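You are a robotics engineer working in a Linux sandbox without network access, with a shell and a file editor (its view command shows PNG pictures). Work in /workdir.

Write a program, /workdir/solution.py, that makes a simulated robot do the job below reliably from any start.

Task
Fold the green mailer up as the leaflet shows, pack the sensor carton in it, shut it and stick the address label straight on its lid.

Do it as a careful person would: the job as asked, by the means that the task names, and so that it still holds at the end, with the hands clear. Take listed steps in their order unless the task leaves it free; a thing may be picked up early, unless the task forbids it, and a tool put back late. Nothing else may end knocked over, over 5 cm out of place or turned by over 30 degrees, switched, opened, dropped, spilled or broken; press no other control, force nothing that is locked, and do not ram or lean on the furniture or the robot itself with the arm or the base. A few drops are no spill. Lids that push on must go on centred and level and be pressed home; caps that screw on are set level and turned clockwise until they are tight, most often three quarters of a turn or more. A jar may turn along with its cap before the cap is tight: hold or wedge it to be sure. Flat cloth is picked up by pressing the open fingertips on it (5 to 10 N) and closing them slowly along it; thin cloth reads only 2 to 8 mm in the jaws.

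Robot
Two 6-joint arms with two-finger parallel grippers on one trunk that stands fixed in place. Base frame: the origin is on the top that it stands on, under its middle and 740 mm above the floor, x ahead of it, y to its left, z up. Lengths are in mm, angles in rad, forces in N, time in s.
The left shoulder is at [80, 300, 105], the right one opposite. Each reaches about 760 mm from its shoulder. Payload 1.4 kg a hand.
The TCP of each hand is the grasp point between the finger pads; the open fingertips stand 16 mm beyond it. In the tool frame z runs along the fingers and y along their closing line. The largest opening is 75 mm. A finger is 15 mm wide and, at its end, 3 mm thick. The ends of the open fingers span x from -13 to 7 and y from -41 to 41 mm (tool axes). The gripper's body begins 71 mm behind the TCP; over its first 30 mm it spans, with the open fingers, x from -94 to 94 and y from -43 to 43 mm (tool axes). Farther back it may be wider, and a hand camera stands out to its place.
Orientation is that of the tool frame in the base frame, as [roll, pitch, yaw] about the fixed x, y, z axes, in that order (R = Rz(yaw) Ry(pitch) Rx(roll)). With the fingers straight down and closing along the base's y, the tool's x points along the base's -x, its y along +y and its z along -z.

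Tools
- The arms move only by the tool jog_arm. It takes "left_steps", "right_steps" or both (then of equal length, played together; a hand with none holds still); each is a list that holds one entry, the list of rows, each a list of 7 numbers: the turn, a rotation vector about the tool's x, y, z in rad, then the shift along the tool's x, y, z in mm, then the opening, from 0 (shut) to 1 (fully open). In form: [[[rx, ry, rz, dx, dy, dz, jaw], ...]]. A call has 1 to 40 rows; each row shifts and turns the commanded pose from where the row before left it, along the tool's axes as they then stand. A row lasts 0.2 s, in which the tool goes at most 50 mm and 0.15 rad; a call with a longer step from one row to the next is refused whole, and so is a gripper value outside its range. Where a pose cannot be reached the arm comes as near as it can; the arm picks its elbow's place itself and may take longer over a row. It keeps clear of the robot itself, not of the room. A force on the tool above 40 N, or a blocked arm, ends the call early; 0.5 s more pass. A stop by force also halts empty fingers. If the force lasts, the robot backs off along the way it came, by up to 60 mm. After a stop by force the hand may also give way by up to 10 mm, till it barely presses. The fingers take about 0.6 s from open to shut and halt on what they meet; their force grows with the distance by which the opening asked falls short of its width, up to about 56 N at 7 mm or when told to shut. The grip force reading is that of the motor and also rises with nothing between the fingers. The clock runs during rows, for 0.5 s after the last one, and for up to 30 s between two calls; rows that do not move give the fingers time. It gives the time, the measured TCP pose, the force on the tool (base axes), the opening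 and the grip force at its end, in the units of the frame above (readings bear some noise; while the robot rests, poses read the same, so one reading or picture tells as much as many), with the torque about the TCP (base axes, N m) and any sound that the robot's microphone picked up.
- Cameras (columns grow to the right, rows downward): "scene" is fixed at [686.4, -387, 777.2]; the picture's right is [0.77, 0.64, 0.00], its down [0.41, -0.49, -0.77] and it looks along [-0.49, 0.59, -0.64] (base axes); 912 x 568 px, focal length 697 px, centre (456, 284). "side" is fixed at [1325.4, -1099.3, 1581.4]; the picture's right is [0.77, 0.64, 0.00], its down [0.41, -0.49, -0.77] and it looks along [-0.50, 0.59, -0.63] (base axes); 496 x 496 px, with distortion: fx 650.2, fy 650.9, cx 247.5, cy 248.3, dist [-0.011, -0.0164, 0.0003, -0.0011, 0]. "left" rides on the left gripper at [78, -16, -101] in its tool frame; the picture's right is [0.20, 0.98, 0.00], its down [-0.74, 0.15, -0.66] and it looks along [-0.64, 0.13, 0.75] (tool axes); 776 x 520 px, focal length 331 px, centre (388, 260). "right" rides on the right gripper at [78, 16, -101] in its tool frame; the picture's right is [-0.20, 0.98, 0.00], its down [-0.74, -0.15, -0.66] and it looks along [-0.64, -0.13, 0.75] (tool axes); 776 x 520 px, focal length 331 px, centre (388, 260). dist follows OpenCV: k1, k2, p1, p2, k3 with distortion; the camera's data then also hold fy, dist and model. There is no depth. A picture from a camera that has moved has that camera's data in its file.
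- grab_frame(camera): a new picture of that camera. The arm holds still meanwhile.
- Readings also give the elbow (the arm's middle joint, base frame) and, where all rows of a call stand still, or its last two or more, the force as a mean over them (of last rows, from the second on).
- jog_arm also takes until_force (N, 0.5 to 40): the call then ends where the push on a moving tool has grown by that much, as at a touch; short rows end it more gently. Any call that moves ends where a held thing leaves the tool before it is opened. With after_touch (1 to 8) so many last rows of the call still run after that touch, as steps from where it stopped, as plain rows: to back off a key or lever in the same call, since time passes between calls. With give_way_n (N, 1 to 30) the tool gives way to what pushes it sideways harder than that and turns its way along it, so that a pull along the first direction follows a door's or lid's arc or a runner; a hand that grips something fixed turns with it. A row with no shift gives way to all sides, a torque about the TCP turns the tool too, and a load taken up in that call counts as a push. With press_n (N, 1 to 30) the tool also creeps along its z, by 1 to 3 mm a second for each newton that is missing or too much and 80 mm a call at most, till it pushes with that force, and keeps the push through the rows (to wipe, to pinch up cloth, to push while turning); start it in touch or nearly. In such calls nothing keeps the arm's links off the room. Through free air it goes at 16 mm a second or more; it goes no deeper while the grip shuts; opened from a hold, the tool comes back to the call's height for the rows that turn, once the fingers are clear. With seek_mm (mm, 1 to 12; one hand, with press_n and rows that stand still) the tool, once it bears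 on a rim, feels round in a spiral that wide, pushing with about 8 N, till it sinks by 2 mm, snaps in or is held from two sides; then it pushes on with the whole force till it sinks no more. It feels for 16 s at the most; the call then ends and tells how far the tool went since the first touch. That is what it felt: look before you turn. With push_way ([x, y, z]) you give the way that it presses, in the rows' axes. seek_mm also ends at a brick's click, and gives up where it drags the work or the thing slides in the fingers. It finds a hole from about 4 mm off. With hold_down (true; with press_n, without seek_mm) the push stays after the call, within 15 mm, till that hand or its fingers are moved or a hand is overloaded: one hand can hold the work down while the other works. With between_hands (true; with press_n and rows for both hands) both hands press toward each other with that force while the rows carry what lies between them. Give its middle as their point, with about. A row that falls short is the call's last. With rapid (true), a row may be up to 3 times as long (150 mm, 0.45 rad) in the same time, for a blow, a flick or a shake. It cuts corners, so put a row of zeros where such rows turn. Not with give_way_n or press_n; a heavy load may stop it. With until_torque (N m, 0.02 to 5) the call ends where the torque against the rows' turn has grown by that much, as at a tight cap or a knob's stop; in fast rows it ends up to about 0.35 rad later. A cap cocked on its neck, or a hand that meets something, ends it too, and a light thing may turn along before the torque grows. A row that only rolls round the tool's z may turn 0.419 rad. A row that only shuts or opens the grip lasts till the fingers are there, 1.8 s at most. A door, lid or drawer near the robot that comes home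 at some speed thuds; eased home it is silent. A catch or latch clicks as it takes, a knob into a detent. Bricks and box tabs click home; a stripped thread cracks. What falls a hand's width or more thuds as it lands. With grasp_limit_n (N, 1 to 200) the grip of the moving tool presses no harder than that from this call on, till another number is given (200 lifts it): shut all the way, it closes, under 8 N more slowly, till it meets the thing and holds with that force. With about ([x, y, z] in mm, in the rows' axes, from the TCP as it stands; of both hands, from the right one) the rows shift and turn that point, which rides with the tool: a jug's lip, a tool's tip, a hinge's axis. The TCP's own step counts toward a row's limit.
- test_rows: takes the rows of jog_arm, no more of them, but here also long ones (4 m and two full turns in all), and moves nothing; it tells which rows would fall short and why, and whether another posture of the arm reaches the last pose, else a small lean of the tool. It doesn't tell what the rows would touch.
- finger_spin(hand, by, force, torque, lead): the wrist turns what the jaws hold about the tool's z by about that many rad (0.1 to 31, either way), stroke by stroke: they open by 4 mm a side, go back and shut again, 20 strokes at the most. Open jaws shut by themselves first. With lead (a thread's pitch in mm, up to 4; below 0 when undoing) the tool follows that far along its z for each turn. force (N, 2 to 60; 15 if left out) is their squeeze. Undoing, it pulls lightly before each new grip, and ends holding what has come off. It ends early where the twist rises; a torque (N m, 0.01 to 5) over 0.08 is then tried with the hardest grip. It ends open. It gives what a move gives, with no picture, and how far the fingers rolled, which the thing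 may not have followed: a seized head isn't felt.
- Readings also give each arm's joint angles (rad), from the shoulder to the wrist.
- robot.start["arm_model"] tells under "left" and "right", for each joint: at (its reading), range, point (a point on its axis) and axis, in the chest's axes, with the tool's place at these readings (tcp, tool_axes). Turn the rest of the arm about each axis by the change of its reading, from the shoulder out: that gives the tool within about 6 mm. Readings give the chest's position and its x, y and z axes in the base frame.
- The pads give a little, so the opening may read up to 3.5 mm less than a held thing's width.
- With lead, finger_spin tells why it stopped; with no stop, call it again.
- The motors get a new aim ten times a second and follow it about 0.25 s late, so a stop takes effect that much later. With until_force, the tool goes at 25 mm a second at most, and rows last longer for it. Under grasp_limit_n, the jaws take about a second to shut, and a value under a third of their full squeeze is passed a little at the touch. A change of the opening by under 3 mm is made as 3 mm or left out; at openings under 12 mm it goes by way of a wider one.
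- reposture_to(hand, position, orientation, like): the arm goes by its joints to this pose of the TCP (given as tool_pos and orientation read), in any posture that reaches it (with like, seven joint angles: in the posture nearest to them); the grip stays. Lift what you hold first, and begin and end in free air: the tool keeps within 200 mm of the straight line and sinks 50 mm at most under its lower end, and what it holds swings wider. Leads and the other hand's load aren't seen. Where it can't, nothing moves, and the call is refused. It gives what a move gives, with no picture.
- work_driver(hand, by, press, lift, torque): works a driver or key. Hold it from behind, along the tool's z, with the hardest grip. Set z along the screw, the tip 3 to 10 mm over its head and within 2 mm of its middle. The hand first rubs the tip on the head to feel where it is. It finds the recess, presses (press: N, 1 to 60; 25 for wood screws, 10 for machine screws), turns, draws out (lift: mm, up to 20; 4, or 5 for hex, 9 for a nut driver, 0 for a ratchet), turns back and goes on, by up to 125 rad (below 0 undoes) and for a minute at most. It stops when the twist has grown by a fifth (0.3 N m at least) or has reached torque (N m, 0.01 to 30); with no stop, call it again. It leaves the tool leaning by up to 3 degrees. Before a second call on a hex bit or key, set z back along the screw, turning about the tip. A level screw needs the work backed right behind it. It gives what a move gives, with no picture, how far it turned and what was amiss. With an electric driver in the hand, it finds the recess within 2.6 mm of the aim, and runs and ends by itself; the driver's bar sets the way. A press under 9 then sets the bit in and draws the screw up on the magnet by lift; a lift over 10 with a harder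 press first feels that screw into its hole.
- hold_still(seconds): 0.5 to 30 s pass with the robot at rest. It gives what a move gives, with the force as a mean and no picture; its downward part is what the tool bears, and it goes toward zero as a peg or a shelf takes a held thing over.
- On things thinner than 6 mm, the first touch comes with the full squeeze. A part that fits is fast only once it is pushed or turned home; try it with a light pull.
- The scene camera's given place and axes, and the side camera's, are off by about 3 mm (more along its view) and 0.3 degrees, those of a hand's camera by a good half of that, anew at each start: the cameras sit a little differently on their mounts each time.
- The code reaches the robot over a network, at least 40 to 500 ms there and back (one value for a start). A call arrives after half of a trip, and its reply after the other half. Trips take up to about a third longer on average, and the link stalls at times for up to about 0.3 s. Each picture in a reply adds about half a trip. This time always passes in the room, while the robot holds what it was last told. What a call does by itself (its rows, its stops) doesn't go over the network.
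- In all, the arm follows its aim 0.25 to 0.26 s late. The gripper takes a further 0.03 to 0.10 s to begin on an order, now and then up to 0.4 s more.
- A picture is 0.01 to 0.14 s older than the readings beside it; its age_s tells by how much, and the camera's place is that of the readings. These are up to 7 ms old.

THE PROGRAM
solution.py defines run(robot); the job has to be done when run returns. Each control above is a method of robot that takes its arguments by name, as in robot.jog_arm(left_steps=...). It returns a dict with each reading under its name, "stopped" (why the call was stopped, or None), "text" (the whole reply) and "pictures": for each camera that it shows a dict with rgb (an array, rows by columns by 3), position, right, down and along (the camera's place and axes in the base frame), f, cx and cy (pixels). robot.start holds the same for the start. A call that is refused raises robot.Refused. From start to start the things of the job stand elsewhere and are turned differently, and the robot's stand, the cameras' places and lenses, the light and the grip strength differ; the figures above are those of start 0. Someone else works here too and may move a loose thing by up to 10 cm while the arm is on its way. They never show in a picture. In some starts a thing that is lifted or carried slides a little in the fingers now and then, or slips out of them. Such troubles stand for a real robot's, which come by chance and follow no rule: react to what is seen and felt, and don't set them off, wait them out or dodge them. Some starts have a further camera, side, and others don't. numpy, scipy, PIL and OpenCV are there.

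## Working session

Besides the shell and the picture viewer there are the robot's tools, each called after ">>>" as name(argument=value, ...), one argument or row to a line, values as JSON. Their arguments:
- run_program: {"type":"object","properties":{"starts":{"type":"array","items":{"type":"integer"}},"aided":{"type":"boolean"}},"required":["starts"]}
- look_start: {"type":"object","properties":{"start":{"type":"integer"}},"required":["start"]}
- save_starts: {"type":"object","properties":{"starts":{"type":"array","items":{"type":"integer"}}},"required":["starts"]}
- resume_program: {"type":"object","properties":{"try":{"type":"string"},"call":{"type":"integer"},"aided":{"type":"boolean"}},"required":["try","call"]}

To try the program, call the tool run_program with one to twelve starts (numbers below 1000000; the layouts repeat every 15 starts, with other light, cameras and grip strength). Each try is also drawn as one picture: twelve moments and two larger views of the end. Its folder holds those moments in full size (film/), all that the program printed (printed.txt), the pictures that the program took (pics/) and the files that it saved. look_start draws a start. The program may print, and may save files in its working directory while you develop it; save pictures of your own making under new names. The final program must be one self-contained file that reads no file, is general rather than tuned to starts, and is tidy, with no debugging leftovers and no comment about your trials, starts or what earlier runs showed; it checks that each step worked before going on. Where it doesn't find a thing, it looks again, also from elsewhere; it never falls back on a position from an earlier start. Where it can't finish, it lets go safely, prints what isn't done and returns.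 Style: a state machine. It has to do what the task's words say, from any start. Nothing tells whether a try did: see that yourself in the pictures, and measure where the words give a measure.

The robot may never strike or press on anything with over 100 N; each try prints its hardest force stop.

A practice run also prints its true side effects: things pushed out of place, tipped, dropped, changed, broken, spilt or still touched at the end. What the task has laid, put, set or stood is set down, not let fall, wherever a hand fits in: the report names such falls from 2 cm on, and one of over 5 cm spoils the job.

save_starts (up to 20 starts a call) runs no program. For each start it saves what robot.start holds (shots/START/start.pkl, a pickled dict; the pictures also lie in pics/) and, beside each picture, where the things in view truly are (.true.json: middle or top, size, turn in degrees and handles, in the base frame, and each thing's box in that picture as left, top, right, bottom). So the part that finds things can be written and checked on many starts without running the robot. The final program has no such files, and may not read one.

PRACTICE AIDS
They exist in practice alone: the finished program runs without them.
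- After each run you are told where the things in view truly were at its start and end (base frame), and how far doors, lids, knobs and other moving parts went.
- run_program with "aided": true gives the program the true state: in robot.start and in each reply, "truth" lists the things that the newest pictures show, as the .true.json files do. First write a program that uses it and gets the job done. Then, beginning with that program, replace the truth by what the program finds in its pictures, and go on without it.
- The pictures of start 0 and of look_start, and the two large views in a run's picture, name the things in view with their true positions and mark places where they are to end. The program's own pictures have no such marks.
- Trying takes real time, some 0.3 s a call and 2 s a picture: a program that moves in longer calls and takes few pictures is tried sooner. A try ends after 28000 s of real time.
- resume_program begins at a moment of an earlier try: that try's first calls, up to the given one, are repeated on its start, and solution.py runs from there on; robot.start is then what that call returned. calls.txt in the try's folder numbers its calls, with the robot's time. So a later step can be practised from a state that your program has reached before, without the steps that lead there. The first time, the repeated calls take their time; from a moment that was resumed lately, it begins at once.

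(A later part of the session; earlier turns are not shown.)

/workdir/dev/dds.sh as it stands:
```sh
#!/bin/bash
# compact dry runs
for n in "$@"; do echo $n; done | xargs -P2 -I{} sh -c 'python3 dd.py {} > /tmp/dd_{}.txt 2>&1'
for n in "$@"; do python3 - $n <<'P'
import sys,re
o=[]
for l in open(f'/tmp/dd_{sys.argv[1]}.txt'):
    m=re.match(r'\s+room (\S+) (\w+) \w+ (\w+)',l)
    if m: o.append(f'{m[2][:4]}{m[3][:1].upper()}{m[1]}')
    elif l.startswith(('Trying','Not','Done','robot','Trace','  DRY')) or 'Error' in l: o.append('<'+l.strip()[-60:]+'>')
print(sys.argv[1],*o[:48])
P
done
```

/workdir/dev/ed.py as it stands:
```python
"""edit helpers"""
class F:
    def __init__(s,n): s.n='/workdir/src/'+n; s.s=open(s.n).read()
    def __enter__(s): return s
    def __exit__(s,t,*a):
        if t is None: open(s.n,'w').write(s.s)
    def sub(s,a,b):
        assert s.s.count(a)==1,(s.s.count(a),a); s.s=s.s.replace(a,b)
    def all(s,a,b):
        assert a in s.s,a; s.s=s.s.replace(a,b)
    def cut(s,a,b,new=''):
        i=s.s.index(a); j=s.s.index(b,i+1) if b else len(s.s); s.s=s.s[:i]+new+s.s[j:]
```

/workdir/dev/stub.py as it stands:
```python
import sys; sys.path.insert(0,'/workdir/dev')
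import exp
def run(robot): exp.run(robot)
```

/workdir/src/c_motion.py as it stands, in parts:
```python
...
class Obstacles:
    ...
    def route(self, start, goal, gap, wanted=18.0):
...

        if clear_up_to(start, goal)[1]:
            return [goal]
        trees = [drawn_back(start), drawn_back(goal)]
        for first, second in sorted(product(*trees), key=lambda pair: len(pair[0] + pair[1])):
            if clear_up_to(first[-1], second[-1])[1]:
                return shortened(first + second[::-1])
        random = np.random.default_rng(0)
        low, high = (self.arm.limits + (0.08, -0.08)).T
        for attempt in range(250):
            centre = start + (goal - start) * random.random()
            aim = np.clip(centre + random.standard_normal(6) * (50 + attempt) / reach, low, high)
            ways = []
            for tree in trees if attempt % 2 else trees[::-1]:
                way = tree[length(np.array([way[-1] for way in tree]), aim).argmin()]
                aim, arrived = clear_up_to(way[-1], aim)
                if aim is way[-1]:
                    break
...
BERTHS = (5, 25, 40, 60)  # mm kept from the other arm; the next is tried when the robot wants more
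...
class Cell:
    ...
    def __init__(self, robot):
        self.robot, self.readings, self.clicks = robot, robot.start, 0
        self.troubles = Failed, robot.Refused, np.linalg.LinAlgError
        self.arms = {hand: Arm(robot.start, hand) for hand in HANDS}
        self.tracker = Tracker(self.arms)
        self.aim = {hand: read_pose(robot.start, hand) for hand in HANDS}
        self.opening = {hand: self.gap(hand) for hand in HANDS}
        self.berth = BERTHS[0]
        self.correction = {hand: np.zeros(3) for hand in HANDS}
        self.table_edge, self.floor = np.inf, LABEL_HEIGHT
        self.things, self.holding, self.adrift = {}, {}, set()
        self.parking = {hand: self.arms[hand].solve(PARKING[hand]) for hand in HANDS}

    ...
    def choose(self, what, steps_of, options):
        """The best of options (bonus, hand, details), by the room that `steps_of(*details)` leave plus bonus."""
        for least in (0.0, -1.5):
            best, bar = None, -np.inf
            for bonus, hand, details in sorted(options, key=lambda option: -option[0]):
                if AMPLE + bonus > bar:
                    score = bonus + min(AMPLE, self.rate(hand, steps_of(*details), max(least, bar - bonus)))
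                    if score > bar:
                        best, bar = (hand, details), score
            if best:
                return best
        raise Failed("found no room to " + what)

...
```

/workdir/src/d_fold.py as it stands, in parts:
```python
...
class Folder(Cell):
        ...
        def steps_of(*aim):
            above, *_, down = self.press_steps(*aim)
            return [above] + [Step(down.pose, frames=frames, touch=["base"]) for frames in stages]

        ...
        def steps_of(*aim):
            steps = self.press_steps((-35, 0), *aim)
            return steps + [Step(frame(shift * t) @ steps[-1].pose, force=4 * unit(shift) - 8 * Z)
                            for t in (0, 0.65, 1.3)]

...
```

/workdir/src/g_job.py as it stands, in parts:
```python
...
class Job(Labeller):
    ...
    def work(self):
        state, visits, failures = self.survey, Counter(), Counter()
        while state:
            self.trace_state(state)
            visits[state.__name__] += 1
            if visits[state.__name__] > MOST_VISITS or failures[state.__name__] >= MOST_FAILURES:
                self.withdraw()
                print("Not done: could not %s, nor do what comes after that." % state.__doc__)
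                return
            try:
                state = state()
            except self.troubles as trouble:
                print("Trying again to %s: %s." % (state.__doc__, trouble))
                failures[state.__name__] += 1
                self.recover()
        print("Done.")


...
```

```bash
cd /workdir/dev; export OMP_NUM_THREADS=1; cat > /tmp/e1.py <<'E'
from ed import F
with F('c_motion.py') as f:
    f.sub('''        self.berth = BERTHS[0]
        self.correction''','''        self.berth, self.whim, self.random = BERTHS[0], 0.0, np.random.default_rng(0)
        self.correction''')
    f.sub('''        """The best of options (bonus, hand, details), by the room that `steps_of(*details)` leave plus bonus."""
''','''        """The best of options (bonus, hand, details), by the room that `steps_of(*details)` leave plus bonus.

        Up to `whim` is added by chance, so that a plan that keeps failing is not chosen for ever.
        """
        options = [(bonus + self.whim * self.random.random(), hand, details) for bonus, hand, details in options]
''')
with F('g_job.py') as f:
    f.sub('''            try:
                state = state()''','''            self.whim = 4.0 * max(0, failures[state.__name__] - 1)
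            try:
                state = state()''')
E
PYTHONPATH=. python3 /tmp/e1.py; time ./dds.sh 0 1 2 3 4 5 6 7 8 9 10 11 12 13 14
```

```text
0 slidB20 liftF10 dragM0 foldF3 holdB4 raisB16 takeM6 foldB11 takeM11 foldE6 foldE4 takeM9 foldE6 foldE3 tipM17 takeM11 rollA5 tipM15 takeM5 <DRY short right [-0.57, -0.08, 0.43, 1.46, 1.93, 1.69]> rollA6 packC1 creaW1 foldT6 takeL13 pinL10 <Done.> <robot s 651.8000000000001 cpu 33>
1 slidB7 liftF8 dragM11 foldF3 holdB4 raisB16 takeM6 foldB11 takeM11 foldE6 foldE4 takeM9 foldE6 foldE3 tipM17 takeM11 rollA5 tipM15 takeM5 <DRY short right [-0.57, -0.08, 0.43, 1.46, 1.93, 1.69]> rollA6 packC1 creaW1 foldT6 takeL11 pinL10 <Done.> <robot s 662.0 cpu 35>
2 slidB13 liftF9 dragM16 foldF2 holdB4 raisB14 takeM5 foldB15 takeM7 foldE5 foldE3 takeM9 foldE5 foldE3 tipM14 takeM7 rollA5 tipM16 takeM1 rollA6 packC1 creaW1 foldT6 takeL14 pinL10 <Done.> <robot s 651.2 cpu 38>
3 slidB11 liftF7 dragM15 foldF3 holdB4 raisB16 takeM6 foldB11 takeM11 foldE6 foldE4 takeM9 foldE6 foldE3 tipM17 takeM11 rollA5 tipM15 takeM5 <DRY short right [-0.57, -0.08, 0.43, 1.46, 1.93, 1.69]> rollA6 packC1 creaW1 foldT6 takeL13 pinL10 <Done.> <robot s 634.4000000000001 cpu 33>
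4 slidB9 liftF8 dragM13 foldF3 holdB4 raisB16 takeM6 foldB11 takeM11 foldE6 foldE4 takeM9 foldE6 foldE3 tipM17 takeM11 rollA5 tipM15 takeM5 rollA6 packC1 creaW1 foldT6 takeL13 pinL10 <Done.> <robot s 646.6 cpu 34>
5 liftF7 dragM14 foldF3 holdB4 raisB16 takeM6 foldB11 takeM11 foldE6 foldE4 takeM9 foldE6 foldE3 tipM17 takeM11 rollA5 tipM15 takeM5 rollA6 packC1 creaW1 foldT6 takeL13 pinL10 <Done.> <robot s 645.8000000000001 cpu 34>
6 slidB14 liftF8 dragM10 foldF3 holdB4 raisB16 takeM6 foldB11 takeM11 foldE6 foldE4 takeM9 foldE6 foldE3 tipM17 takeM11 rollA5 tipM15 takeM5 <DRY short right [-0.57, -0.08, 0.43, 1.46, 1.93, 1.69]> rollA6 packC1 creaW1 foldT6 takeL13 pinL10 <Done.> <robot s 661.4000000000001 cpu 33>
7 slidB14 liftF6 dragM15 foldF3 holdB4 raisB16 takeM6 foldB11 takeM11 foldE6 foldE4 takeM9 foldE6 foldE3 tipM17 takeM11 rollA5 tipM15 takeM5 <DRY short right [-0.57, -0.08, 0.43, 1.46, 1.93, 1.69]> rollA6 packC1 creaW1 foldT6 takeL13 pinL10 <Done.> <robot s 657.8000000000001 cpu 34>
8 slidB5 liftF8 liftF15 dragM3 foldF3 holdB4 raisB16 takeM6 foldB11 takeM11 foldE6 foldE4 takeM9 foldE6 foldE3 tipM17 takeM11 rollA5 tipM15 takeM5 <DRY short right [-0.57, -0.08, 0.43, 1.46, 1.93, 1.69]> rollA6 packC1 creaW1 foldT6 takeL13 pinL10 <Done.> <robot s 662.6 cpu 34>
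9 slidB18 liftF10 dragM3 dragM12 foldF3 holdB4 raisB16 takeM6 foldB13 takeM11 foldE6 foldE4 takeM9 foldE6 foldE3 tipM17 takeM11 rollA5 tipM15 takeM5 <DRY short right [-0.57, -0.08, 0.43, 1.46, 1.93, 1.69]> rollA6 packC1 creaW1 foldT6 takeL13 pinL10 <Done.> <robot s 675.8000000000001 cpu 35>
10 slidB24 liftF5 dragM7 foldF3 holdB4 raisB16 takeM6 foldB11 takeM11 foldE6 foldE4 takeM9 foldE6 foldE3 tipM17 takeM11 rollA5 tipM15 takeM5 <DRY short right [-0.57, -0.08, 0.43, 1.46, 1.93, 1.69]> rollA6 packC1 creaW1 foldT6 takeL13 pinL10 <Done.> <robot s 642.4000000000001 cpu 28>
11 slidB8 liftF10 liftF12 dragM7 foldF2 holdB4 raisB14 takeM5 foldB16 takeM7 foldE5 foldE3 takeM8 foldE2 foldE3 tipM13 takeM7 <DRY short left [-0.4, 0.03, 0.47, 1.43, 1.87, 1.66]> <DRY short left [-0.44, 0.01, 0.47, 1.43, 1.89, 1.71]> <DRY short left [-0.49, 0.01, 0.43, 1.46, 1.9, 1.77]> rollA5 tipM16 takeM1 rollA6 packC1 creaW1 foldT6 takeL14 pinL10 <Done.> <robot s 675.8000000000001 cpu 39>
12 slidB23 liftF8 dragM11 foldF3 holdB4 raisB16 takeM6 foldB11 takeM11 foldE6 foldE4 takeM9 foldE6 foldE3 tipM17 takeM11 rollA5 tipM15 takeM5 <DRY short right [-0.57, -0.08, 0.43, 1.46, 1.93, 1.69]> rollA6 packC1 creaW1 foldT6 takeL12 pinL10 <Done.> <robot s 662.8000000000001 cpu 35>
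13 slidB16 liftF7 dragM14 foldF3 holdB4 raisB16 takeM6 foldB11 takeM11 foldE6 foldE4 takeM9 foldE6 foldE3 tipM17 takeM11 rollA5 tipM15 takeM5 <DRY short right [-0.57, -0.08, 0.43, 1.46, 1.93, 1.69]> rollA6 packC0 creaW1 <DRY short right [0.28, 0.27, 0.47, 1.45, 1.14, 0.56]> <DRY short right [0.24, 0.25, 0.46, 1.45, 1.14, 0.61]> <DRY short right [0.21, 0.25, 0.43, 1.46, 1.14, 0.67]> foldT6 takeL12 pinL10 <Done.> <robot s 657.8000000000001 cpu 29>
14 slidB14 liftF5 dragM13 foldF3 holdB4 raisB16 takeM6 foldB13 takeM11 foldE6 foldE4 takeM9 foldE6 foldE3 tipM17 takeM11 rollA5 tipM15 takeM5 <DRY short right [-0.57, -0.08, 0.43, 1.46, 1.93, 1.69]> rollA6 packC1 creaW1 <DRY short right [0.24, 0.24, 0.46, 1.47, 1.11, 0.72]> <DRY short right [0.21, 0.25, 0.43, 1.46, 1.14, 0.67]> foldT6 takeL13 pinL10 <Done.> <robot s 667.2 cpu 26>
real	4m23.710s
user	8m22.085s
sys	0m2.309s
```

```bash
cd /workdir/dev; export OMP_NUM_THREADS=1; cat > /tmp/e1.py <<'E'
from ed import F
with F('c_motion.py') as f:
    f.sub('''        low, high = (self.arm.limits + (0.08, -0.08)).T
''','''        low, high = self.arm.limits[:, 0] + (0.08, 0.08, 0.3, 0.08, 0.08, 0.08), self.arm.limits[:, 1] - 0.08
''')
E
PYTHONPATH=. python3 /tmp/e1.py; time ./dds.sh 0 2 11 13; cp stub.py ../solution.py
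```

```text
0 slidB20 liftF10 dragM0 foldF3 holdB4 raisB16 takeM6 foldB11 takeM11 foldE6 foldE4 takeM9 foldE6 foldE3 tipM17 takeM11 rollA5 tipM15 takeM5 rollA6 packC1 creaW1 foldT6 takeL13 pinL10 <Done.> <robot s 645.8000000000001 cpu 28>
2 slidB13 liftF9 dragM16 foldF2 holdB4 raisB14 takeM5 foldB15 takeM7 foldE5 foldE3 takeM9 foldE5 foldE3 tipM14 takeM7 rollA5 tipM16 takeM1 rollA6 packC1 creaW1 foldT6 takeL14 pinL10 <Done.> <robot s 651.2 cpu 33>
11 slidB8 liftF10 liftF12 dragM7 foldF2 holdB4 raisB14 takeM5 foldB16 takeM7 foldE5 foldE3 takeM8 foldE2 foldE3 tipM13 takeM7 rollA5 tipM16 takeM1 rollA6 packC1 creaW1 foldT6 takeL14 pinL10 <Done.> <robot s 672.4000000000001 cpu 31>
13 slidB16 liftF7 dragM14 foldF3 holdB4 raisB16 takeM6 foldB11 takeM11 foldE6 foldE4 takeM9 foldE6 foldE3 tipM17 takeM11 rollA5 tipM15 takeM5 rollA6 packC0 creaW1 foldT6 takeL12 pinL10 <Done.> <robot s 650.2 cpu 26>
real	0m59.824s
user	1m57.914s
sys	0m0.454s
```

>>> run_program(
  starts=[203,208,210,200,204,135,137,139,142,146,148,149],
  aided=true,
)

```text
start 203: the program ran to its end; ended at 1107 s after 525 calls; force stops 0; side effects: none; picture: runs/068_start203/film.png
truly, at the start (base frame, mm): green mailer middle [192.0, 220.0, 2.0], turned 81.0 degrees; sensor carton middle [122.0, -114.0, 16.0], turned 89.0 degrees; green mailer inside top [188.0, 221.0, 3.0], turned 81.0 degrees; address label middle [130.0, 556.0, 75.0], turned 89.0 degrees; green mailer right front ear middle [292.0, 316.0, 2.0], turned to -0.0 degrees (shut 90.0, open 0.0); green mailer front wall middle [276.0, 207.0, 2.0], turned to 0.0 degrees (shut 90.0, open 0.0); green mailer right outer wall middle [210.0, 337.0, 2.0], turned to -0.0 degrees (shut 90.0, open 0.0); green mailer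 right wall top middle [214.0, 369.0, 2.0], turned to 0.0 degrees (shut 90.0, open 0.0); green mailer right inner wall middle [219.0, 400.0, 2.0], turned to 0.0 degrees (shut 90.0, open 0.0); green mailer left front ear middle [258.0, 99.0, 2.0], turned to -0.0 degrees (shut 90.0, open 0.0); green mailer right back ear middle [125.0, 342.0, 2.0], turned to 0.0 degrees (shut 90.0, open 0.0); green mailer left outer wall middle [174.0, 104.0, 2.0], turned to -0.0 degrees (shut 90.0, open 0.0); green mailer back wall middle [107.0, 233.0, 2.0], turned to -0.0 degrees (shut 90.0, open 0.0); green mailer left wall top middle [169.0, 72.0, 2.0], turned to 0.0 degrees (shut 90.0, open 0.0); green mailer left inner wall middle [164.0, 41.0, 2.0], turned to 0.0 degrees (shut 90.0, open 0.0); green mailer left back ear middle [92.0, 125.0, 2.0], turned to 0.0 degrees (shut 90.0, open 0.0)
truly, at the end (base frame, mm): green mailer middle [339.0, -34.0, 2.0], turned -93.0 degrees; sensor carton middle [338.0, -33.0, 19.0], turned 87.0 degrees; green mailer inside top [343.0, -34.0, 3.0], turned -93.0 degrees; address label middle [335.0, -56.0, 59.0], turned -92.0 degrees; label feeder middle [94.0, 556.0, 38.0], turned 89.0 degrees
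truly, parts that move: green mailer right front ear turns from 90 (shut) to 0 (open) degrees: -0 at the start, -6.7 to 163 on the way, 89.5 at the end; green mailer front wall turns from 90 (shut) to 0 (open) degrees: 0 at the start, 0 to 139.6 on the way, 89.3 at the end; green mailer right outer wall turns from 90 (shut) to 0 (open) degrees: -0 at the start, -0 to 90.4 on the way, 89.5 at the end; green mailer right wall top turns from 90 (shut) to 0 (open) degrees: 0 at the start, 0 to 98.3 on the way, 93.8 at the end; green mailer right inner wall turns from 90 (shut) to 0 (open) degrees: 0 at the start, 0 to 106.2 on the way, 85.5 at the end; green mailer left front ear turns from 90 (shut) to 0 (open) degrees: -0 at the start, -6.7 to 158.5 on the way, 89.5 at the end; green mailer right back ear turns from 90 (shut) to 0 (open) degrees: 0 at the start, -27.9 to 145.6 on the way, 89.5 at the end; green mailer left outer wall turns from 90 (shut) to 0 (open) degrees: -0 at the start, -0.2 to 90.3 on the way, 89.5 at the end
Done.

start 208: the program ran to its end; ended at 1093 s after 476 calls; force stops 0; side effects: none; picture: runs/068_start208/film.png
truly, at the start (base frame, mm): green mailer middle [262.0, 288.0, 2.0], turned 68.0 degrees; sensor carton middle [134.0, -110.0, 16.0], turned 90.0 degrees; green mailer inside top [258.0, 289.0, 3.0], turned 68.0 degrees; address label middle [129.0, 560.0, 75.0], turned 90.0 degrees; green mailer right front ear middle [382.0, 357.0, 2.0], turned to -0.0 degrees (shut 90.0, open 0.0); green mailer front wall middle [341.0, 255.0, 2.0], turned to 0.0 degrees (shut 90.0, open 0.0); green mailer right outer wall middle [307.0, 396.0, 2.0], turned to -0.0 degrees (shut 90.0, open 0.0); green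 mailer right wall top middle [319.0, 426.0, 2.0], turned to 0.0 degrees (shut 90.0, open 0.0); green mailer right inner wall middle [331.0, 456.0, 2.0], turned to 0.0 degrees (shut 90.0, open 0.0); green mailer left front ear middle [298.0, 154.0, 2.0], turned to -0.0 degrees (shut 90.0, open 0.0); green mailer right back ear middle [226.0, 421.0, 2.0], turned to 0.0 degrees (shut 90.0, open 0.0); green mailer left outer wall middle [217.0, 179.0, 2.0], turned to -0.0 degrees (shut 90.0, open 0.0); green mailer back wall middle [183.0, 321.0, 2.0], turned to -0.0 degrees (shut 90.0, open 0.0); green mailer left wall top middle [205.0, 149.0, 2.0], turned to 0.0 degrees (shut 90.0, open 0.0); green mailer left back ear middle [142.0, 218.0, 2.0], turned to 0.0 degrees (shut 90.0, open 0.0); green mailer left inner wall middle [193.0, 120.0, 2.0], turned to 0.0 degrees (shut 90.0, open 0.0)
truly, at the end (base frame, mm): green mailer middle [336.0, -38.0, 2.0], turned -92.0 degrees; sensor carton middle [341.0, -37.0, 19.0], turned 88.0 degrees; green mailer inside top [340.0, -39.0, 3.0], turned -92.0 degrees; address label middle [329.0, -57.0, 59.0], turned -91.0 degrees; label feeder middle [94.0, 560.0, 38.0], turned 90.0 degrees
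truly, parts that move: green mailer right front ear turns from 90 (shut) to 0 (open) degrees: -0 at the start, -7.7 to 161.6 on the way, 89.5 at the end; green mailer front wall turns from 90 (shut) to 0 (open) degrees: 0 at the start, 0 to 140.2 on the way, 89.2 at the end; green mailer right outer wall turns from 90 (shut) to 0 (open) degrees: -0 at the start, -0.1 to 90.1 on the way, 89.5 at the end; green mailer right wall top turns from 90 (shut) to 0 (open) degrees: 0 at the start, -0.1 to 98.4 on the way, 93.8 at the end; green mailer right inner wall turns from 90 (shut) to 0 (open) degrees: 0 at the start, 0 to 110.1 on the way, 85.5 at the end; green mailer left front ear turns from 90 (shut) to 0 (open) degrees: -0 at the start, -7.7 to 162.5 on the way, 89.5 at the end; green mailer right back ear turns from 90 (shut) to 0 (open) degrees: 0 at the start, -27.8 to 150.8 on the way, 89.5 at the end; green mailer left outer wall turns from 90 (shut) to 0 (open) degrees: -0 at the start, -0 to 90.4 on the way, 89.5 at the end
Done.

start 210: the program ran to its end; ended at 1006 s after 484 calls; force stops 0; side effects: none; picture: runs/068_start210/film.png
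truly, at the start (base frame, mm): green mailer middle [261.0, 243.0, 2.0], turned 127.0 degrees; sensor carton middle [125.0, -120.0, 16.0], turned 89.0 degrees; green mailer inside top [258.0, 241.0, 3.0], turned 127.0 degrees; address label middle [138.0, 550.0, 75.0], turned 89.0 degrees; green mailer front wall middle [330.0, 294.0, 2.0], turned to 0.0 degrees (shut 90.0, open 0.0); green mailer left front ear middle [395.0, 206.0, 2.0], turned to -0.0 degrees (shut 90.0, open 0.0); green mailer right front ear middle [263.0, 382.0, 2.0], turned to -0.0 degrees (shut 90.0, open 0.0); green mailer left outer wall middle [332.0, 149.0, 2.0], turned to -0.0 degrees (shut 90.0, open 0.0); green mailer left wall top middle [351.0, 123.0, 2.0], turned to 0.0 degrees (shut 90.0, open 0.0); green mailer left inner wall middle [370.0, 98.0, 2.0], turned to 0.0 degrees (shut 90.0, open 0.0); green mailer right outer wall middle [191.0, 338.0, 2.0], turned to -0.0 degrees (shut 90.0, open 0.0); green mailer back wall middle [193.0, 192.0, 2.0], turned to -0.0 degrees (shut 90.0, open 0.0); green mailer left back ear middle [260.0, 105.0, 2.0], turned to 0.0 degrees (shut 90.0, open 0.0); green mailer right wall top middle [172.0, 363.0, 2.0], turned to 0.0 degrees (shut 90.0, open 0.0); green mailer right inner wall middle [153.0, 389.0, 2.0], turned to 0.0 degrees (shut 90.0, open 0.0); green mailer right back ear middle [128.0, 281.0, 2.0], turned to 0.0 degrees (shut 90.0, open 0.0)
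truly, at the end (base frame, mm): green mailer middle [340.0, -32.0, 2.0], turned -89.0 degrees; sensor carton middle [342.0, -33.0, 19.0], turned 91.0 degrees; green mailer inside top [344.0, -32.0, 3.0], turned -89.0 degrees; address label middle [341.0, -50.0, 59.0], turned -87.0 degrees; label feeder middle [102.0, 551.0, 38.0], turned 89.0 degrees
truly, parts that move: green mailer front wall turns from 90 (shut) to 0 (open) degrees: 0 at the start, 0 to 139.2 on the way, 89.3 at the end; green mailer left front ear turns from 90 (shut) to 0 (open) degrees: -0 at the start, -6.5 to 162.7 on the way, 89.5 at the end; green mailer right front ear turns from 90 (shut) to 0 (open) degrees: -0 at the start, -6.5 to 158.6 on the way, 89.5 at the end; green mailer left outer wall turns from 90 (shut) to 0 (open) degrees: -0 at the start, -0.2 to 90.4 on the way, 89.5 at the end; green mailer left wall top turns from 90 (shut) to 0 (open) degrees: 0 at the start, 0 to 98.2 on the way, 94.8 at the end; green mailer left inner wall turns from 90 (shut) to 0 (open) degrees: 0 at the start, 0 to 106.6 on the way, 84.4 at the end; green mailer right outer wall turns from 90 (shut) to 0 (open) degrees: -0 at the start, -0.4 to 90.3 on the way, 89.5 at the end; green mailer back wall turns from 90 (shut) to 0 (open) degrees: -0 at the start, -1 to 148.5 on the way, 91.2 at the end
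Done.

start 200: the program ran to its end; ended at 1055 s after 489 calls; force stops 0; side effects: none; picture: runs/068_start200/film.png
truly, at the start (base frame, mm): green mailer middle [305.0, 215.0, 2.0], turned 90.0 degrees; sensor carton middle [142.0, -128.0, 16.0], turned 90.0 degrees; green mailer inside top [301.0, 215.0, 3.0], turned 90.0 degrees; address label middle [141.0, 542.0, 75.0], turned 90.0 degrees; green mailer right front ear middle [389.0, 325.0, 2.0], turned to -0.0 degrees (shut 90.0, open 0.0); green mailer front wall middle [390.0, 215.0, 2.0], turned to -0.0 degrees (shut 90.0, open 0.0); green mailer right outer wall middle [305.0, 333.0, 2.0], turned to -0.0 degrees (shut 90.0, open 0.0); green mailer right wall top middle [305.0, 365.0, 2.0], turned to 0.0 degrees (shut 90.0, open 0.0); green mailer right inner wall middle [305.0, 397.0, 2.0], turned to 0.0 degrees (shut 90.0, open 0.0); green mailer right back ear middle [221.0, 325.0, 2.0], turned to 0.0 degrees (shut 90.0, open 0.0); green mailer left front ear middle [389.0, 105.0, 2.0], turned to -0.0 degrees (shut 90.0, open 0.0); green mailer back wall middle [219.0, 215.0, 2.0], turned to -0.0 degrees (shut 90.0, open 0.0); green mailer left outer wall middle [305.0, 98.0, 2.0], turned to -0.0 degrees (shut 90.0, open 0.0); green mailer left wall top middle [305.0, 65.0, 2.0], turned to 0.0 degrees (shut 90.0, open 0.0); green mailer left back ear middle [221.0, 105.0, 2.0], turned to 0.0 degrees (shut 90.0, open 0.0); green mailer right lid wing middle [134.0, 313.0, 2.0], turned to 0.0 degrees (shut 90.0, open 0.0)
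truly, at the end (base frame, mm): green mailer middle [336.0, -35.0, 2.0], turned -92.0 degrees; sensor carton middle [342.0, -33.0, 19.0], turned 89.0 degrees; green mailer inside top [340.0, -36.0, 3.0], turned -92.0 degrees; address label middle [331.0, -56.0, 59.0], turned -90.0 degrees; label feeder middle [105.0, 542.0, 38.0], turned 90.0 degrees
truly, parts that move: green mailer right front ear turns from 90 (shut) to 0 (open) degrees: -0 at the start, -7.2 to 166.7 on the way, 89.5 at the end; green mailer front wall turns from 90 (shut) to 0 (open) degrees: -0 at the start, -0 to 139.9 on the way, 89.1 at the end; green mailer right outer wall turns from 90 (shut) to 0 (open) degrees: -0 at the start, -0.1 to 90.4 on the way, 89.5 at the end; green mailer right wall top turns from 90 (shut) to 0 (open) degrees: 0 at the start, -0.1 to 98.4 on the way, 93.8 at the end; green mailer right inner wall turns from 90 (shut) to 0 (open) degrees: 0 at the start, -0.1 to 106.7 on the way, 85.5 at the end; green mailer right back ear turns from 90 (shut) to 0 (open) degrees: 0 at the start, -28.1 to 146.8 on the way, 89.5 at the end; green mailer left front ear turns from 90 (shut) to 0 (open) degrees: -0 at the start, -7.2 to 163.1 on the way, 89.5 at the end; green mailer back wall turns from 90 (shut) to 0 (open) degrees: -0 at the start, -0.1 to 148.4 on the way, 91.3 at the end
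Done.

start 204: the program ran to its end; ended at 1129 s after 518 calls; force stops 1, the hardest at 40 N; side effects: none; picture: runs/068_start204/film.png
truly, at the start (base frame, mm): green mailer middle [227.0, 192.0, 2.0], turned 120.0 degrees; sensor carton middle [126.0, -121.0, 16.0], turned 89.0 degrees; green mailer inside top [224.0, 190.0, 3.0], turned 120.0 degrees; address label middle [138.0, 549.0, 75.0], turned 89.0 degrees; green mailer front wall middle [301.0, 235.0, 2.0], turned to 0.0 degrees (shut 90.0, open 0.0); green mailer right front ear middle [245.0, 329.0, 2.0], turned to -0.0 degrees (shut 90.0, open 0.0); green mailer left front ear middle [355.0, 140.0, 2.0], turned to -0.0 degrees (shut 90.0, open 0.0); green mailer right outer wall middle [168.0, 294.0, 2.0], turned to -0.0 degrees (shut 90.0, open 0.0); green mailer left outer wall middle [286.0, 91.0, 2.0], turned to -0.0 degrees (shut 90.0, open 0.0); green mailer right wall top middle [152.0, 322.0, 2.0], turned to 0.0 degrees (shut 90.0, open 0.0); green mailer left wall top middle [303.0, 63.0, 2.0], turned to 0.0 degrees (shut 90.0, open 0.0); green mailer right inner wall middle [136.0, 349.0, 2.0], turned to 0.0 degrees (shut 90.0, open 0.0); green mailer left inner wall middle [319.0, 35.0, 2.0], turned to 0.0 degrees (shut 90.0, open 0.0); green mailer back wall middle [153.0, 149.0, 2.0], turned to -0.0 degrees (shut 90.0, open 0.0); green mailer right back ear middle [99.0, 245.0, 2.0], turned to 0.0 degrees (shut 90.0, open 0.0); green mailer left back ear middle [210.0, 55.0, 2.0], turned to 0.0 degrees (shut 90.0, open 0.0)
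truly, at the end (base frame, mm): green mailer middle [342.0, -37.0, 2.0], turned -92.0 degrees; sensor carton middle [341.0, -37.0, 19.0], turned 88.0 degrees; green mailer inside top [346.0, -37.0, 3.0], turned -92.0 degrees; address label middle [336.0, -57.0, 59.0], turned -92.0 degrees; label feeder middle [102.0, 550.0, 38.0], turned 89.0 degrees
truly, parts that move: green mailer front wall turns from 90 (shut) to 0 (open) degrees: 0 at the start, 0 to 138.7 on the way, 89.2 at the end; green mailer right front ear turns from 90 (shut) to 0 (open) degrees: -0 at the start, -5.6 to 163.7 on the way, 89.5 at the end; green mailer left front ear turns from 90 (shut) to 0 (open) degrees: -0 at the start, -5.6 to 160.7 on the way, 89.5 at the end; green mailer right outer wall turns from 90 (shut) to 0 (open) degrees: -0 at the start, -0 to 90.4 on the way, 89.5 at the end; green mailer left outer wall turns from 90 (shut) to 0 (open) degrees: -0 at the start, -0 to 90.3 on the way, 89.5 at the end; green mailer right wall top turns from 90 (shut) to 0 (open) degrees: 0 at the start, -0.1 to 98.3 on the way, 93.7 at the end; green mailer left wall top turns from 90 (shut) to 0 (open) degrees: 0 at the start, 0 to 98.3 on the way, 94.7 at the end; green mailer right inner wall turns from 90 (shut) to 0 (open) degrees: 0 at the start, -0.1 to 111 on the way, 85.6 at the end
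Done.

start 135: the program ran to its end; ended at 1045 s after 506 calls; force stops 0; side effects: none; picture: runs/068_start135/film.png
truly, at the start (base frame, mm): green mailer middle [261.0, 243.0, 2.0], turned 127.0 degrees; sensor carton middle [125.0, -120.0, 16.0], turned 89.0 degrees; green mailer inside top [258.0, 241.0, 3.0], turned 127.0 degrees; address label middle [138.0, 550.0, 75.0], turned 89.0 degrees; green mailer front wall middle [330.0, 294.0, 2.0], turned to 0.0 degrees (shut 90.0, open 0.0); green mailer left front ear middle [395.0, 206.0, 2.0], turned to -0.0 degrees (shut 90.0, open 0.0); green mailer right front ear middle [263.0, 382.0, 2.0], turned to -0.0 degrees (shut 90.0, open 0.0); green mailer left outer wall middle [332.0, 149.0, 2.0], turned to -0.0 degrees (shut 90.0, open 0.0); green mailer left wall top middle [351.0, 123.0, 2.0], turned to 0.0 degrees (shut 90.0, open 0.0); green mailer left inner wall middle [370.0, 98.0, 2.0], turned to 0.0 degrees (shut 90.0, open 0.0); green mailer right outer wall middle [191.0, 338.0, 2.0], turned to -0.0 degrees (shut 90.0, open 0.0); green mailer back wall middle [193.0, 192.0, 2.0], turned to -0.0 degrees (shut 90.0, open 0.0); green mailer left back ear middle [260.0, 105.0, 2.0], turned to 0.0 degrees (shut 90.0, open 0.0); green mailer right wall top middle [172.0, 363.0, 2.0], turned to 0.0 degrees (shut 90.0, open 0.0); green mailer right inner wall middle [153.0, 389.0, 2.0], turned to 0.0 degrees (shut 90.0, open 0.0); green mailer right back ear middle [128.0, 281.0, 2.0], turned to 0.0 degrees (shut 90.0, open 0.0)
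truly, at the end (base frame, mm): green mailer middle [342.0, -31.0, 2.0], turned -90.0 degrees; sensor carton middle [346.0, -30.0, 19.0], turned 90.0 degrees; green mailer inside top [346.0, -31.0, 3.0], turned -90.0 degrees; address label middle [336.0, -51.0, 59.0], turned -90.0 degrees; label feeder middle [102.0, 551.0, 38.0], turned 89.0 degrees
truly, parts that move: green mailer front wall turns from 90 (shut) to 0 (open) degrees: 0 at the start, 0 to 139.8 on the way, 89.3 at the end; green mailer left front ear turns from 90 (shut) to 0 (open) degrees: -0 at the start, -7 to 162.7 on the way, 89.5 at the end; green mailer right front ear turns from 90 (shut) to 0 (open) degrees: -0 at the start, -7 to 164.5 on the way, 89.5 at the end; green mailer left outer wall turns from 90 (shut) to 0 (open) degrees: -0 at the start, -0 to 90.3 on the way, 89.5 at the end; green mailer left wall top turns from 90 (shut) to 0 (open) degrees: 0 at the start, 0 to 98.1 on the way, 93.5 at the end; green mailer left inner wall turns from 90 (shut) to 0 (open) degrees: 0 at the start, 0 to 110.6 on the way, 85.7 at the end; green mailer right outer wall turns from 90 (shut) to 0 (open) degrees: -0 at the start, -0 to 90.4 on the way, 89.5 at the end; green mailer back wall turns from 90 (shut) to 0 (open) degrees: -0 at the start, -1.4 to 148.4 on the way, 91.1 at the end
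Done.

start 137: the program ran to its end; ended at 1040 s after 475 calls; force stops 0; side effects: none; picture: runs/068_start137/film.png
truly, at the start (base frame, mm): green mailer middle [215.0, 319.0, 2.0], turned 69.0 degrees; sensor carton middle [91.0, -84.0, 16.0], turned 90.0 degrees; green mailer inside top [212.0, 320.0, 3.0], turned 69.0 degrees; address label middle [87.0, 586.0, 75.0], turned 90.0 degrees; green mailer front wall middle [295.0, 288.0, 2.0], turned to 0.0 degrees (shut 90.0, open 0.0); green mailer right front ear middle [333.0, 391.0, 2.0], turned to -0.0 degrees (shut 90.0, open 0.0); green mailer left front ear middle [255.0, 186.0, 2.0], turned to -0.0 degrees (shut 90.0, open 0.0); green mailer right outer wall middle [257.0, 428.0, 2.0], turned to -0.0 degrees (shut 90.0, open 0.0); green mailer right wall top middle [269.0, 459.0, 2.0], turned to 0.0 degrees (shut 90.0, open 0.0); green mailer right inner wall middle [280.0, 488.0, 2.0], turned to 0.0 degrees (shut 90.0, open 0.0); green mailer left outer wall middle [174.0, 209.0, 2.0], turned to -0.0 degrees (shut 90.0, open 0.0); green mailer left wall top middle [162.0, 178.0, 2.0], turned to 0.0 degrees (shut 90.0, open 0.0); green mailer back wall middle [135.0, 349.0, 2.0], turned to -0.0 degrees (shut 90.0, open 0.0); green mailer right back ear middle [176.0, 451.0, 2.0], turned to 0.0 degrees (shut 90.0, open 0.0); green mailer left inner wall middle [151.0, 149.0, 2.0], turned to 0.0 degrees (shut 90.0, open 0.0); green mailer left back ear middle [98.0, 246.0, 2.0], turned to 0.0 degrees (shut 90.0, open 0.0)
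truly, at the end (base frame, mm): green mailer middle [291.0, -37.0, 2.0], turned -90.0 degrees; sensor carton middle [297.0, -35.0, 19.0], turned 91.0 degrees; green mailer inside top [295.0, -37.0, 3.0], turned -90.0 degrees; address label middle [289.0, -57.0, 59.0], turned -91.0 degrees; label feeder middle [51.0, 586.0, 38.0], turned 90.0 degrees; green mailer right wall top middle [291.0, -122.0, 59.0], turned to 93.8 degrees (shut 90.0, open 0.0); green mailer right front ear middle [259.0, -122.0, 30.0], turned to 89.5 degrees (shut 90.0, open 0.0); green mailer right outer wall middle [291.0, -125.0, 31.0], turned to 89.5 degrees (shut 90.0, open 0.0); green mailer right inner wall middle [291.0, -118.0, 31.0], turned to 85.5 degrees (shut 90.0, open 0.0)
truly, parts that move: green mailer front wall turns from 90 (shut) to 0 (open) degrees: 0 at the start, 0 to 138.9 on the way, 89.2 at the end; green mailer right front ear turns from 90 (shut) to 0 (open) degrees: -0 at the start, -5.9 to 163 on the way, 89.5 at the end; green mailer left front ear turns from 90 (shut) to 0 (open) degrees: -0 at the start, -22.7 to 163.1 on the way, 89.5 at the end; green mailer right outer wall turns from 90 (shut) to 0 (open) degrees: -0 at the start, -0.1 to 90.4 on the way, 89.5 at the end; green mailer right wall top turns from 90 (shut) to 0 (open) degrees: 0 at the start, 0 to 98.7 on the way, 93.8 at the end; green mailer right inner wall turns from 90 (shut) to 0 (open) degrees: 0 at the start, 0 to 110.9 on the way, 85.5 at the end; green mailer left outer wall turns from 90 (shut) to 0 (open) degrees: -0 at the start, -0.1 to 90.4 on the way, 89.5 at the end; green mailer left wall top turns from 90 (shut) to 0 (open) degrees: 0 at the start, -0.1 to 98.1 on the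 way, 93.9 at the end
Done.

start 139: the program ran to its end; ended at 1212 s after 468 calls; force stops 0; side effects: none; picture: runs/068_start139/film.png
truly, at the start (base frame, mm): green mailer middle [223.0, 279.0, 2.0], turned 112.0 degrees; sensor carton middle [127.0, -106.0, 16.0], turned 90.0 degrees; green mailer inside top [219.0, 278.0, 3.0], turned 112.0 degrees; address label middle [119.0, 564.0, 75.0], turned 90.0 degrees; green mailer front wall middle [302.0, 311.0, 2.0], turned to 0.0 degrees (shut 90.0, open 0.0); green mailer left front ear middle [342.0, 209.0, 2.0], turned to -0.0 degrees (shut 90.0, open 0.0); green mailer right front ear middle [260.0, 413.0, 2.0], turned to -0.0 degrees (shut 90.0, open 0.0); green mailer left outer wall middle [267.0, 171.0, 2.0], turned to -0.0 degrees (shut 90.0, open 0.0); green mailer left wall top middle [279.0, 141.0, 2.0], turned to 0.0 degrees (shut 90.0, open 0.0); green mailer left inner wall middle [291.0, 111.0, 2.0], turned to 0.0 degrees (shut 90.0, open 0.0); green mailer right outer wall middle [179.0, 388.0, 2.0], turned to -0.0 degrees (shut 90.0, open 0.0); green mailer back wall middle [144.0, 247.0, 2.0], turned to -0.0 degrees (shut 90.0, open 0.0); green mailer left back ear middle [186.0, 146.0, 2.0], turned to 0.0 degrees (shut 90.0, open 0.0); green mailer right wall top middle [167.0, 418.0, 2.0], turned to 0.0 degrees (shut 90.0, open 0.0); green mailer right inner wall middle [155.0, 448.0, 2.0], turned to 0.0 degrees (shut 90.0, open 0.0); green mailer right back ear middle [104.0, 350.0, 2.0], turned to 0.0 degrees (shut 90.0, open 0.0)
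truly, at the end (base frame, mm): green mailer middle [332.0, -36.0, 2.0], turned -90.0 degrees; sensor carton middle [336.0, -33.0, 19.0], turned 90.0 degrees; green mailer inside top [336.0, -36.0, 3.0], turned -90.0 degrees; address label middle [331.0, -54.0, 59.0], turned -89.0 degrees; label feeder middle [83.0, 564.0, 38.0], turned 90.0 degrees; green mailer right front ear middle [300.0, -121.0, 30.0], turned to 89.5 degrees (shut 90.0, open 0.0); green mailer right wall top middle [332.0, -121.0, 60.0], turned to 82.3 degrees (shut 90.0, open 0.0)
truly, parts that move: green mailer front wall turns from 90 (shut) to 0 (open) degrees: 0 at the start, 0 to 138.4 on the way, 89.1 at the end; green mailer left front ear turns from 90 (shut) to 0 (open) degrees: -0 at the start, -5.2 to 164.7 on the way, 89.5 at the end; green mailer right front ear turns from 90 (shut) to 0 (open) degrees: -0 at the start, -5.2 to 164.4 on the way, 89.5 at the end; green mailer left outer wall turns from 90 (shut) to 0 (open) degrees: -0 at the start, -0 to 90.4 on the way, 89.5 at the end; green mailer left wall top turns from 90 (shut) to 0 (open) degrees: 0 at the start, 0 to 98.2 on the way, 93.8 at the end; green mailer left inner wall turns from 90 (shut) to 0 (open) degrees: 0 at the start, 0 to 108.7 on the way, 85.2 at the end; green mailer right outer wall turns from 90 (shut) to 0 (open) degrees: -0 at the start, -0 to 90.4 on the way, 89.6 at the end; green mailer back wall turns from 90 (shut) to 0 (open) degrees: -0 at the start, -1.2 to 148.3 on the way, 91.3 at the end
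Done.

start 142: the program ran to its end; ended at 1004 s after 466 calls; force stops 0; side effects: none; picture: runs/068_start142/film.png
truly, at the start (base frame, mm): green mailer middle [259.0, 301.0, 2.0], turned 81.0 degrees; sensor carton middle [145.0, -125.0, 16.0], turned 91.0 degrees; green mailer inside top [255.0, 301.0, 3.0], turned 81.0 degrees; address label middle [127.0, 544.0, 75.0], turned 91.0 degrees; green mailer front wall middle [343.0, 287.0, 2.0], turned to 0.0 degrees (shut 90.0, open 0.0); green mailer right front ear middle [359.0, 396.0, 2.0], turned to -0.0 degrees (shut 90.0, open 0.0); green mailer left front ear middle [325.0, 179.0, 2.0], turned to -0.0 degrees (shut 90.0, open 0.0); green mailer right outer wall middle [277.0, 417.0, 2.0], turned to -0.0 degrees (shut 90.0, open 0.0); green mailer right wall top middle [282.0, 449.0, 2.0], turned to 0.0 degrees (shut 90.0, open 0.0); green mailer left outer wall middle [240.0, 184.0, 2.0], turned to -0.0 degrees (shut 90.0, open 0.0); green mailer right inner wall middle [287.0, 480.0, 2.0], turned to 0.0 degrees (shut 90.0, open 0.0); green mailer left wall top middle [235.0, 152.0, 2.0], turned to 0.0 degrees (shut 90.0, open 0.0); green mailer back wall middle [174.0, 314.0, 2.0], turned to -0.0 degrees (shut 90.0, open 0.0); green mailer right back ear middle [193.0, 422.0, 2.0], turned to 0.0 degrees (shut 90.0, open 0.0); green mailer left inner wall middle [230.0, 121.0, 2.0], turned to 0.0 degrees (shut 90.0, open 0.0); green mailer left back ear middle [158.0, 205.0, 2.0], turned to 0.0 degrees (shut 90.0, open 0.0)
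truly, at the end (base frame, mm): green mailer middle [342.0, -35.0, 2.0], turned -91.0 degrees; sensor carton middle [347.0, -33.0, 19.0], turned 89.0 degrees; green mailer inside top [346.0, -35.0, 3.0], turned -91.0 degrees; address label middle [334.0, -57.0, 59.0], turned -90.0 degrees; label feeder middle [92.0, 544.0, 38.0], turned 91.0 degrees
truly, parts that move: green mailer front wall turns from 90 (shut) to 0 (open) degrees: 0 at the start, 0 to 140.4 on the way, 89.1 at the end; green mailer right front ear turns from 90 (shut) to 0 (open) degrees: -0 at the start, -8.3 to 161.7 on the way, 89.5 at the end; green mailer left front ear turns from 90 (shut) to 0 (open) degrees: -0 at the start, -8.3 to 164.4 on the way, 89.5 at the end; green mailer right outer wall turns from 90 (shut) to 0 (open) degrees: -0 at the start, -0 to 90.4 on the way, 89.5 at the end; green mailer right wall top turns from 90 (shut) to 0 (open) degrees: 0 at the start, -0.1 to 98.3 on the way, 93.7 at the end; green mailer left outer wall turns from 90 (shut) to 0 (open) degrees: -0 at the start, -0.2 to 90.4 on the way, 89.5 at the end; green mailer right inner wall turns from 90 (shut) to 0 (open) degrees: 0 at the start, 0 to 110.8 on the way, 85.6 at the end; green mailer left wall top turns from 90 (shut) to 0 (open) degrees: 0 at the start, -0.1 to 98 on the way, 93.6 at the end
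Done.

start 146: the program ran to its end; ended at 1270 s after 532 calls; force stops 1, the hardest at 40 N; side effects: none; picture: runs/068_start146/film.png
truly, at the start (base frame, mm): green mailer middle [216.0, 303.0, 2.0], turned 111.0 degrees; sensor carton middle [114.0, -47.0, 16.0], turned 79.0 degrees; green mailer inside top [212.0, 301.0, 3.0], turned 111.0 degrees; address label middle [84.0, 590.0, 75.0], turned 89.0 degrees; green mailer left front ear middle [333.0, 230.0, 2.0], turned to -0.0 degrees (shut 90.0, open 0.0); green mailer front wall middle [295.0, 333.0, 2.0], turned to 0.0 degrees (shut 90.0, open 0.0); green mailer left outer wall middle [257.0, 193.0, 2.0], turned to -0.0 degrees (shut 90.0, open 0.0); green mailer left wall top middle [269.0, 163.0, 2.0], turned to 0.0 degrees (shut 90.0, open 0.0); green mailer right front ear middle [255.0, 435.0, 2.0], turned to -0.0 degrees (shut 90.0, open 0.0); green mailer left inner wall middle [280.0, 133.0, 2.0], turned to 0.0 degrees (shut 90.0, open 0.0); green mailer right outer wall middle [174.0, 413.0, 2.0], turned to -0.0 degrees (shut 90.0, open 0.0); green mailer left back ear middle [176.0, 170.0, 2.0], turned to 0.0 degrees (shut 90.0, open 0.0); green mailer back wall middle [136.0, 272.0, 2.0], turned to -0.0 degrees (shut 90.0, open 0.0); green mailer right wall top middle [162.0, 443.0, 2.0], turned to 0.0 degrees (shut 90.0, open 0.0); green mailer right inner wall middle [151.0, 473.0, 2.0], turned to 0.0 degrees (shut 90.0, open 0.0); green mailer right back ear middle [98.0, 375.0, 2.0], turned to 0.0 degrees (shut 90.0, open 0.0)
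truly, at the end (base frame, mm): green mailer middle [302.0, -40.0, 2.0], turned -92.0 degrees; sensor carton middle [308.0, -36.0, 19.0], turned 88.0 degrees; green mailer inside top [306.0, -40.0, 3.0], turned -92.0 degrees; address label middle [297.0, -60.0, 59.0], turned -92.0 degrees; label feeder middle [48.0, 591.0, 38.0], turned 89.0 degrees; green mailer right wall top middle [300.0, -125.0, 59.0], turned to 93.8 degrees (shut 90.0, open 0.0); green mailer right front ear middle [268.0, -124.0, 30.0], turned to 89.5 degrees (shut 90.0, open 0.0); green mailer right outer wall middle [300.0, -128.0, 31.0], turned to 89.5 degrees (shut 90.0, open 0.0)
truly, parts that move: green mailer left front ear turns from 90 (shut) to 0 (open) degrees: -0 at the start, -6.6 to 158.9 on the way, 89.5 at the end; green mailer front wall turns from 90 (shut) to 0 (open) degrees: 0 at the start, 0 to 139.3 on the way, 89.2 at the end; green mailer left outer wall turns from 90 (shut) to 0 (open) degrees: -0 at the start, -0 to 90.4 on the way, 89.5 at the end; green mailer left wall top turns from 90 (shut) to 0 (open) degrees: 0 at the start, -0.1 to 98.1 on the way, 93.3 at the end; green mailer right front ear turns from 90 (shut) to 0 (open) degrees: -0 at the start, -6.6 to 165.5 on the way, 89.5 at the end; green mailer left inner wall turns from 90 (shut) to 0 (open) degrees: 0 at the start, -0.1 to 111.3 on the way, 86.3 at the end; green mailer right outer wall turns from 90 (shut) to 0 (open) degrees: -0 at the start, -0 to 90.4 on the way, 89.5 at the end; green mailer left back ear turns from 90 (shut) to 0 (open) degrees: 0 at the start, -14.2 to 154 on the way, 89.5 at the end
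Done.

start 148: the program ran to its end; ended at 1145 s after 481 calls; force stops 0; side effects: none; picture: runs/068_start148/film.png
truly, at the start (base frame, mm): green mailer middle [262.0, 288.0, 2.0], turned 68.0 degrees; sensor carton middle [134.0, -110.0, 16.0], turned 90.0 degrees; green mailer inside top [258.0, 289.0, 3.0], turned 68.0 degrees; address label middle [129.0, 560.0, 75.0], turned 90.0 degrees; green mailer right front ear middle [382.0, 357.0, 2.0], turned to -0.0 degrees (shut 90.0, open 0.0); green mailer front wall middle [341.0, 255.0, 2.0], turned to 0.0 degrees (shut 90.0, open 0.0); green mailer right outer wall middle [307.0, 396.0, 2.0], turned to -0.0 degrees (shut 90.0, open 0.0); green mailer right wall top middle [319.0, 426.0, 2.0], turned to 0.0 degrees (shut 90.0, open 0.0); green mailer right inner wall middle [331.0, 456.0, 2.0], turned to 0.0 degrees (shut 90.0, open 0.0); green mailer left front ear middle [298.0, 154.0, 2.0], turned to -0.0 degrees (shut 90.0, open 0.0); green mailer right back ear middle [226.0, 421.0, 2.0], turned to 0.0 degrees (shut 90.0, open 0.0); green mailer left outer wall middle [217.0, 179.0, 2.0], turned to -0.0 degrees (shut 90.0, open 0.0); green mailer back wall middle [183.0, 321.0, 2.0], turned to -0.0 degrees (shut 90.0, open 0.0); green mailer left wall top middle [205.0, 149.0, 2.0], turned to 0.0 degrees (shut 90.0, open 0.0); green mailer left back ear middle [142.0, 218.0, 2.0], turned to 0.0 degrees (shut 90.0, open 0.0); green mailer left inner wall middle [193.0, 120.0, 2.0], turned to 0.0 degrees (shut 90.0, open 0.0)
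truly, at the end (base frame, mm): green mailer middle [332.0, -37.0, 2.0], turned -90.0 degrees; sensor carton middle [338.0, -35.0, 19.0], turned 90.0 degrees; address label middle [330.0, -57.0, 59.0], turned -88.0 degrees; label feeder middle [93.0, 560.0, 38.0], turned 90.0 degrees; valve mount leaflet middle [-261.0, -666.0, 113.0], turned 90.0 degrees
truly, parts that move: green mailer right front ear turns from 90 (shut) to 0 (open) degrees: -0 at the start, -7.5 to 161.8 on the way, 89.5 at the end; green mailer front wall turns from 90 (shut) to 0 (open) degrees: 0 at the start, 0 to 140 on the way, 89.3 at the end; green mailer right outer wall turns from 90 (shut) to 0 (open) degrees: -0 at the start, -0 to 89.8 on the way, 89.5 at the end; green mailer right wall top turns from 90 (shut) to 0 (open) degrees: 0 at the start, 0 to 98.4 on the way, 86.9 at the end; green mailer right inner wall turns from 90 (shut) to 0 (open) degrees: 0 at the start, 0 to 104.9 on the way, 92.3 at the end; green mailer left front ear turns from 90 (shut) to 0 (open) degrees: -0 at the start, -7.5 to 161.8 on the way, 89.5 at the end; green mailer right back ear turns from 90 (shut) to 0 (open) degrees: 0 at the start, -27.8 to 148.7 on the way, 89.5 at the end; green mailer left outer wall turns from 90 (shut) to 0 (open) degrees: -0 at the start, -0 to 90.4 on the way, 89.5 at the end
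Done.

start 149: the program ran to its end; ended at 1031 s after 487 calls; force stops 0; side effects: none; picture: runs/068_start149/film.png
truly, at the start (base frame, mm): green mailer middle [241.0, 208.0, 2.0], turned 58.0 degrees; sensor carton middle [125.0, -127.0, 16.0], turned 89.0 degrees; green mailer inside top [237.0, 210.0, 3.0], turned 58.0 degrees; address label middle [131.0, 543.0, 75.0], turned 89.0 degrees; green mailer right front ear middle [370.0, 257.0, 2.0], turned to -0.0 degrees (shut 90.0, open 0.0); green mailer right wall top middle [320.0, 335.0, 2.0], turned to 0.0 degrees (shut 90.0, open 0.0); green mailer right inner wall middle [337.0, 362.0, 2.0], turned to 0.0 degrees (shut 90.0, open 0.0); green mailer right outer wall middle [303.0, 308.0, 2.0], turned to -0.0 degrees (shut 90.0, open 0.0); green mailer front wall middle [313.0, 163.0, 2.0], turned to 0.0 degrees (shut 90.0, open 0.0); green mailer right back ear middle [227.0, 346.0, 2.0], turned to 0.0 degrees (shut 90.0, open 0.0); green mailer back wall middle [168.0, 253.0, 2.0], turned to -0.0 degrees (shut 90.0, open 0.0); green mailer right lid wing middle [148.0, 382.0, 2.0], turned to 0.0 degrees (shut 90.0, open 0.0); green mailer left front ear middle [254.0, 70.0, 2.0], turned to -0.0 degrees (shut 90.0, open 0.0); green mailer left outer wall middle [178.0, 108.0, 2.0], turned to -0.0 degrees (shut 90.0, open 0.0); green mailer lid middle [97.0, 298.0, 2.0], turned to -0.0 degrees (shut 90.0, open 0.0); green mailer left back ear middle [111.0, 159.0, 2.0], turned to 0.0 degrees (shut 90.0, open 0.0)
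truly, at the end (base frame, mm): green mailer middle [335.0, -31.0, 2.0], turned -90.0 degrees; sensor carton middle [340.0, -30.0, 19.0], turned 90.0 degrees; green mailer inside top [339.0, -31.0, 3.0], turned -90.0 degrees; address label middle [329.0, -51.0, 59.0], turned -88.0 degrees; label feeder middle [95.0, 544.0, 38.0], turned 89.0 degrees
truly, parts that move: green mailer right front ear turns from 90 (shut) to 0 (open) degrees: -0 at the start, -8.9 to 162.7 on the way, 89.5 at the end; green mailer right wall top turns from 90 (shut) to 0 (open) degrees: 0 at the start, 0 to 98.4 on the way, 93.8 at the end; green mailer right inner wall turns from 90 (shut) to 0 (open) degrees: 0 at the start, 0 to 106.5 on the way, 85.5 at the end; green mailer right outer wall turns from 90 (shut) to 0 (open) degrees: -0 at the start, -0 to 90.4 on the way, 89.5 at the end; green mailer front wall turns from 90 (shut) to 0 (open) degrees: 0 at the start, 0 to 140.7 on the way, 89.3 at the end; green mailer right back ear turns from 90 (shut) to 0 (open) degrees: 0 at the start, -29 to 150.2 on the way, 89.5 at the end; green mailer back wall turns from 90 (shut) to 0 (open) degrees: -0 at the start, -0.2 to 148.6 on the way, 91.2 at the end; green mailer right lid wing turns from 90 (shut) to 0 (open) degrees: 0 at the start, -32.1 to 142.9 on the way, 88.9 at the end
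Done.
```

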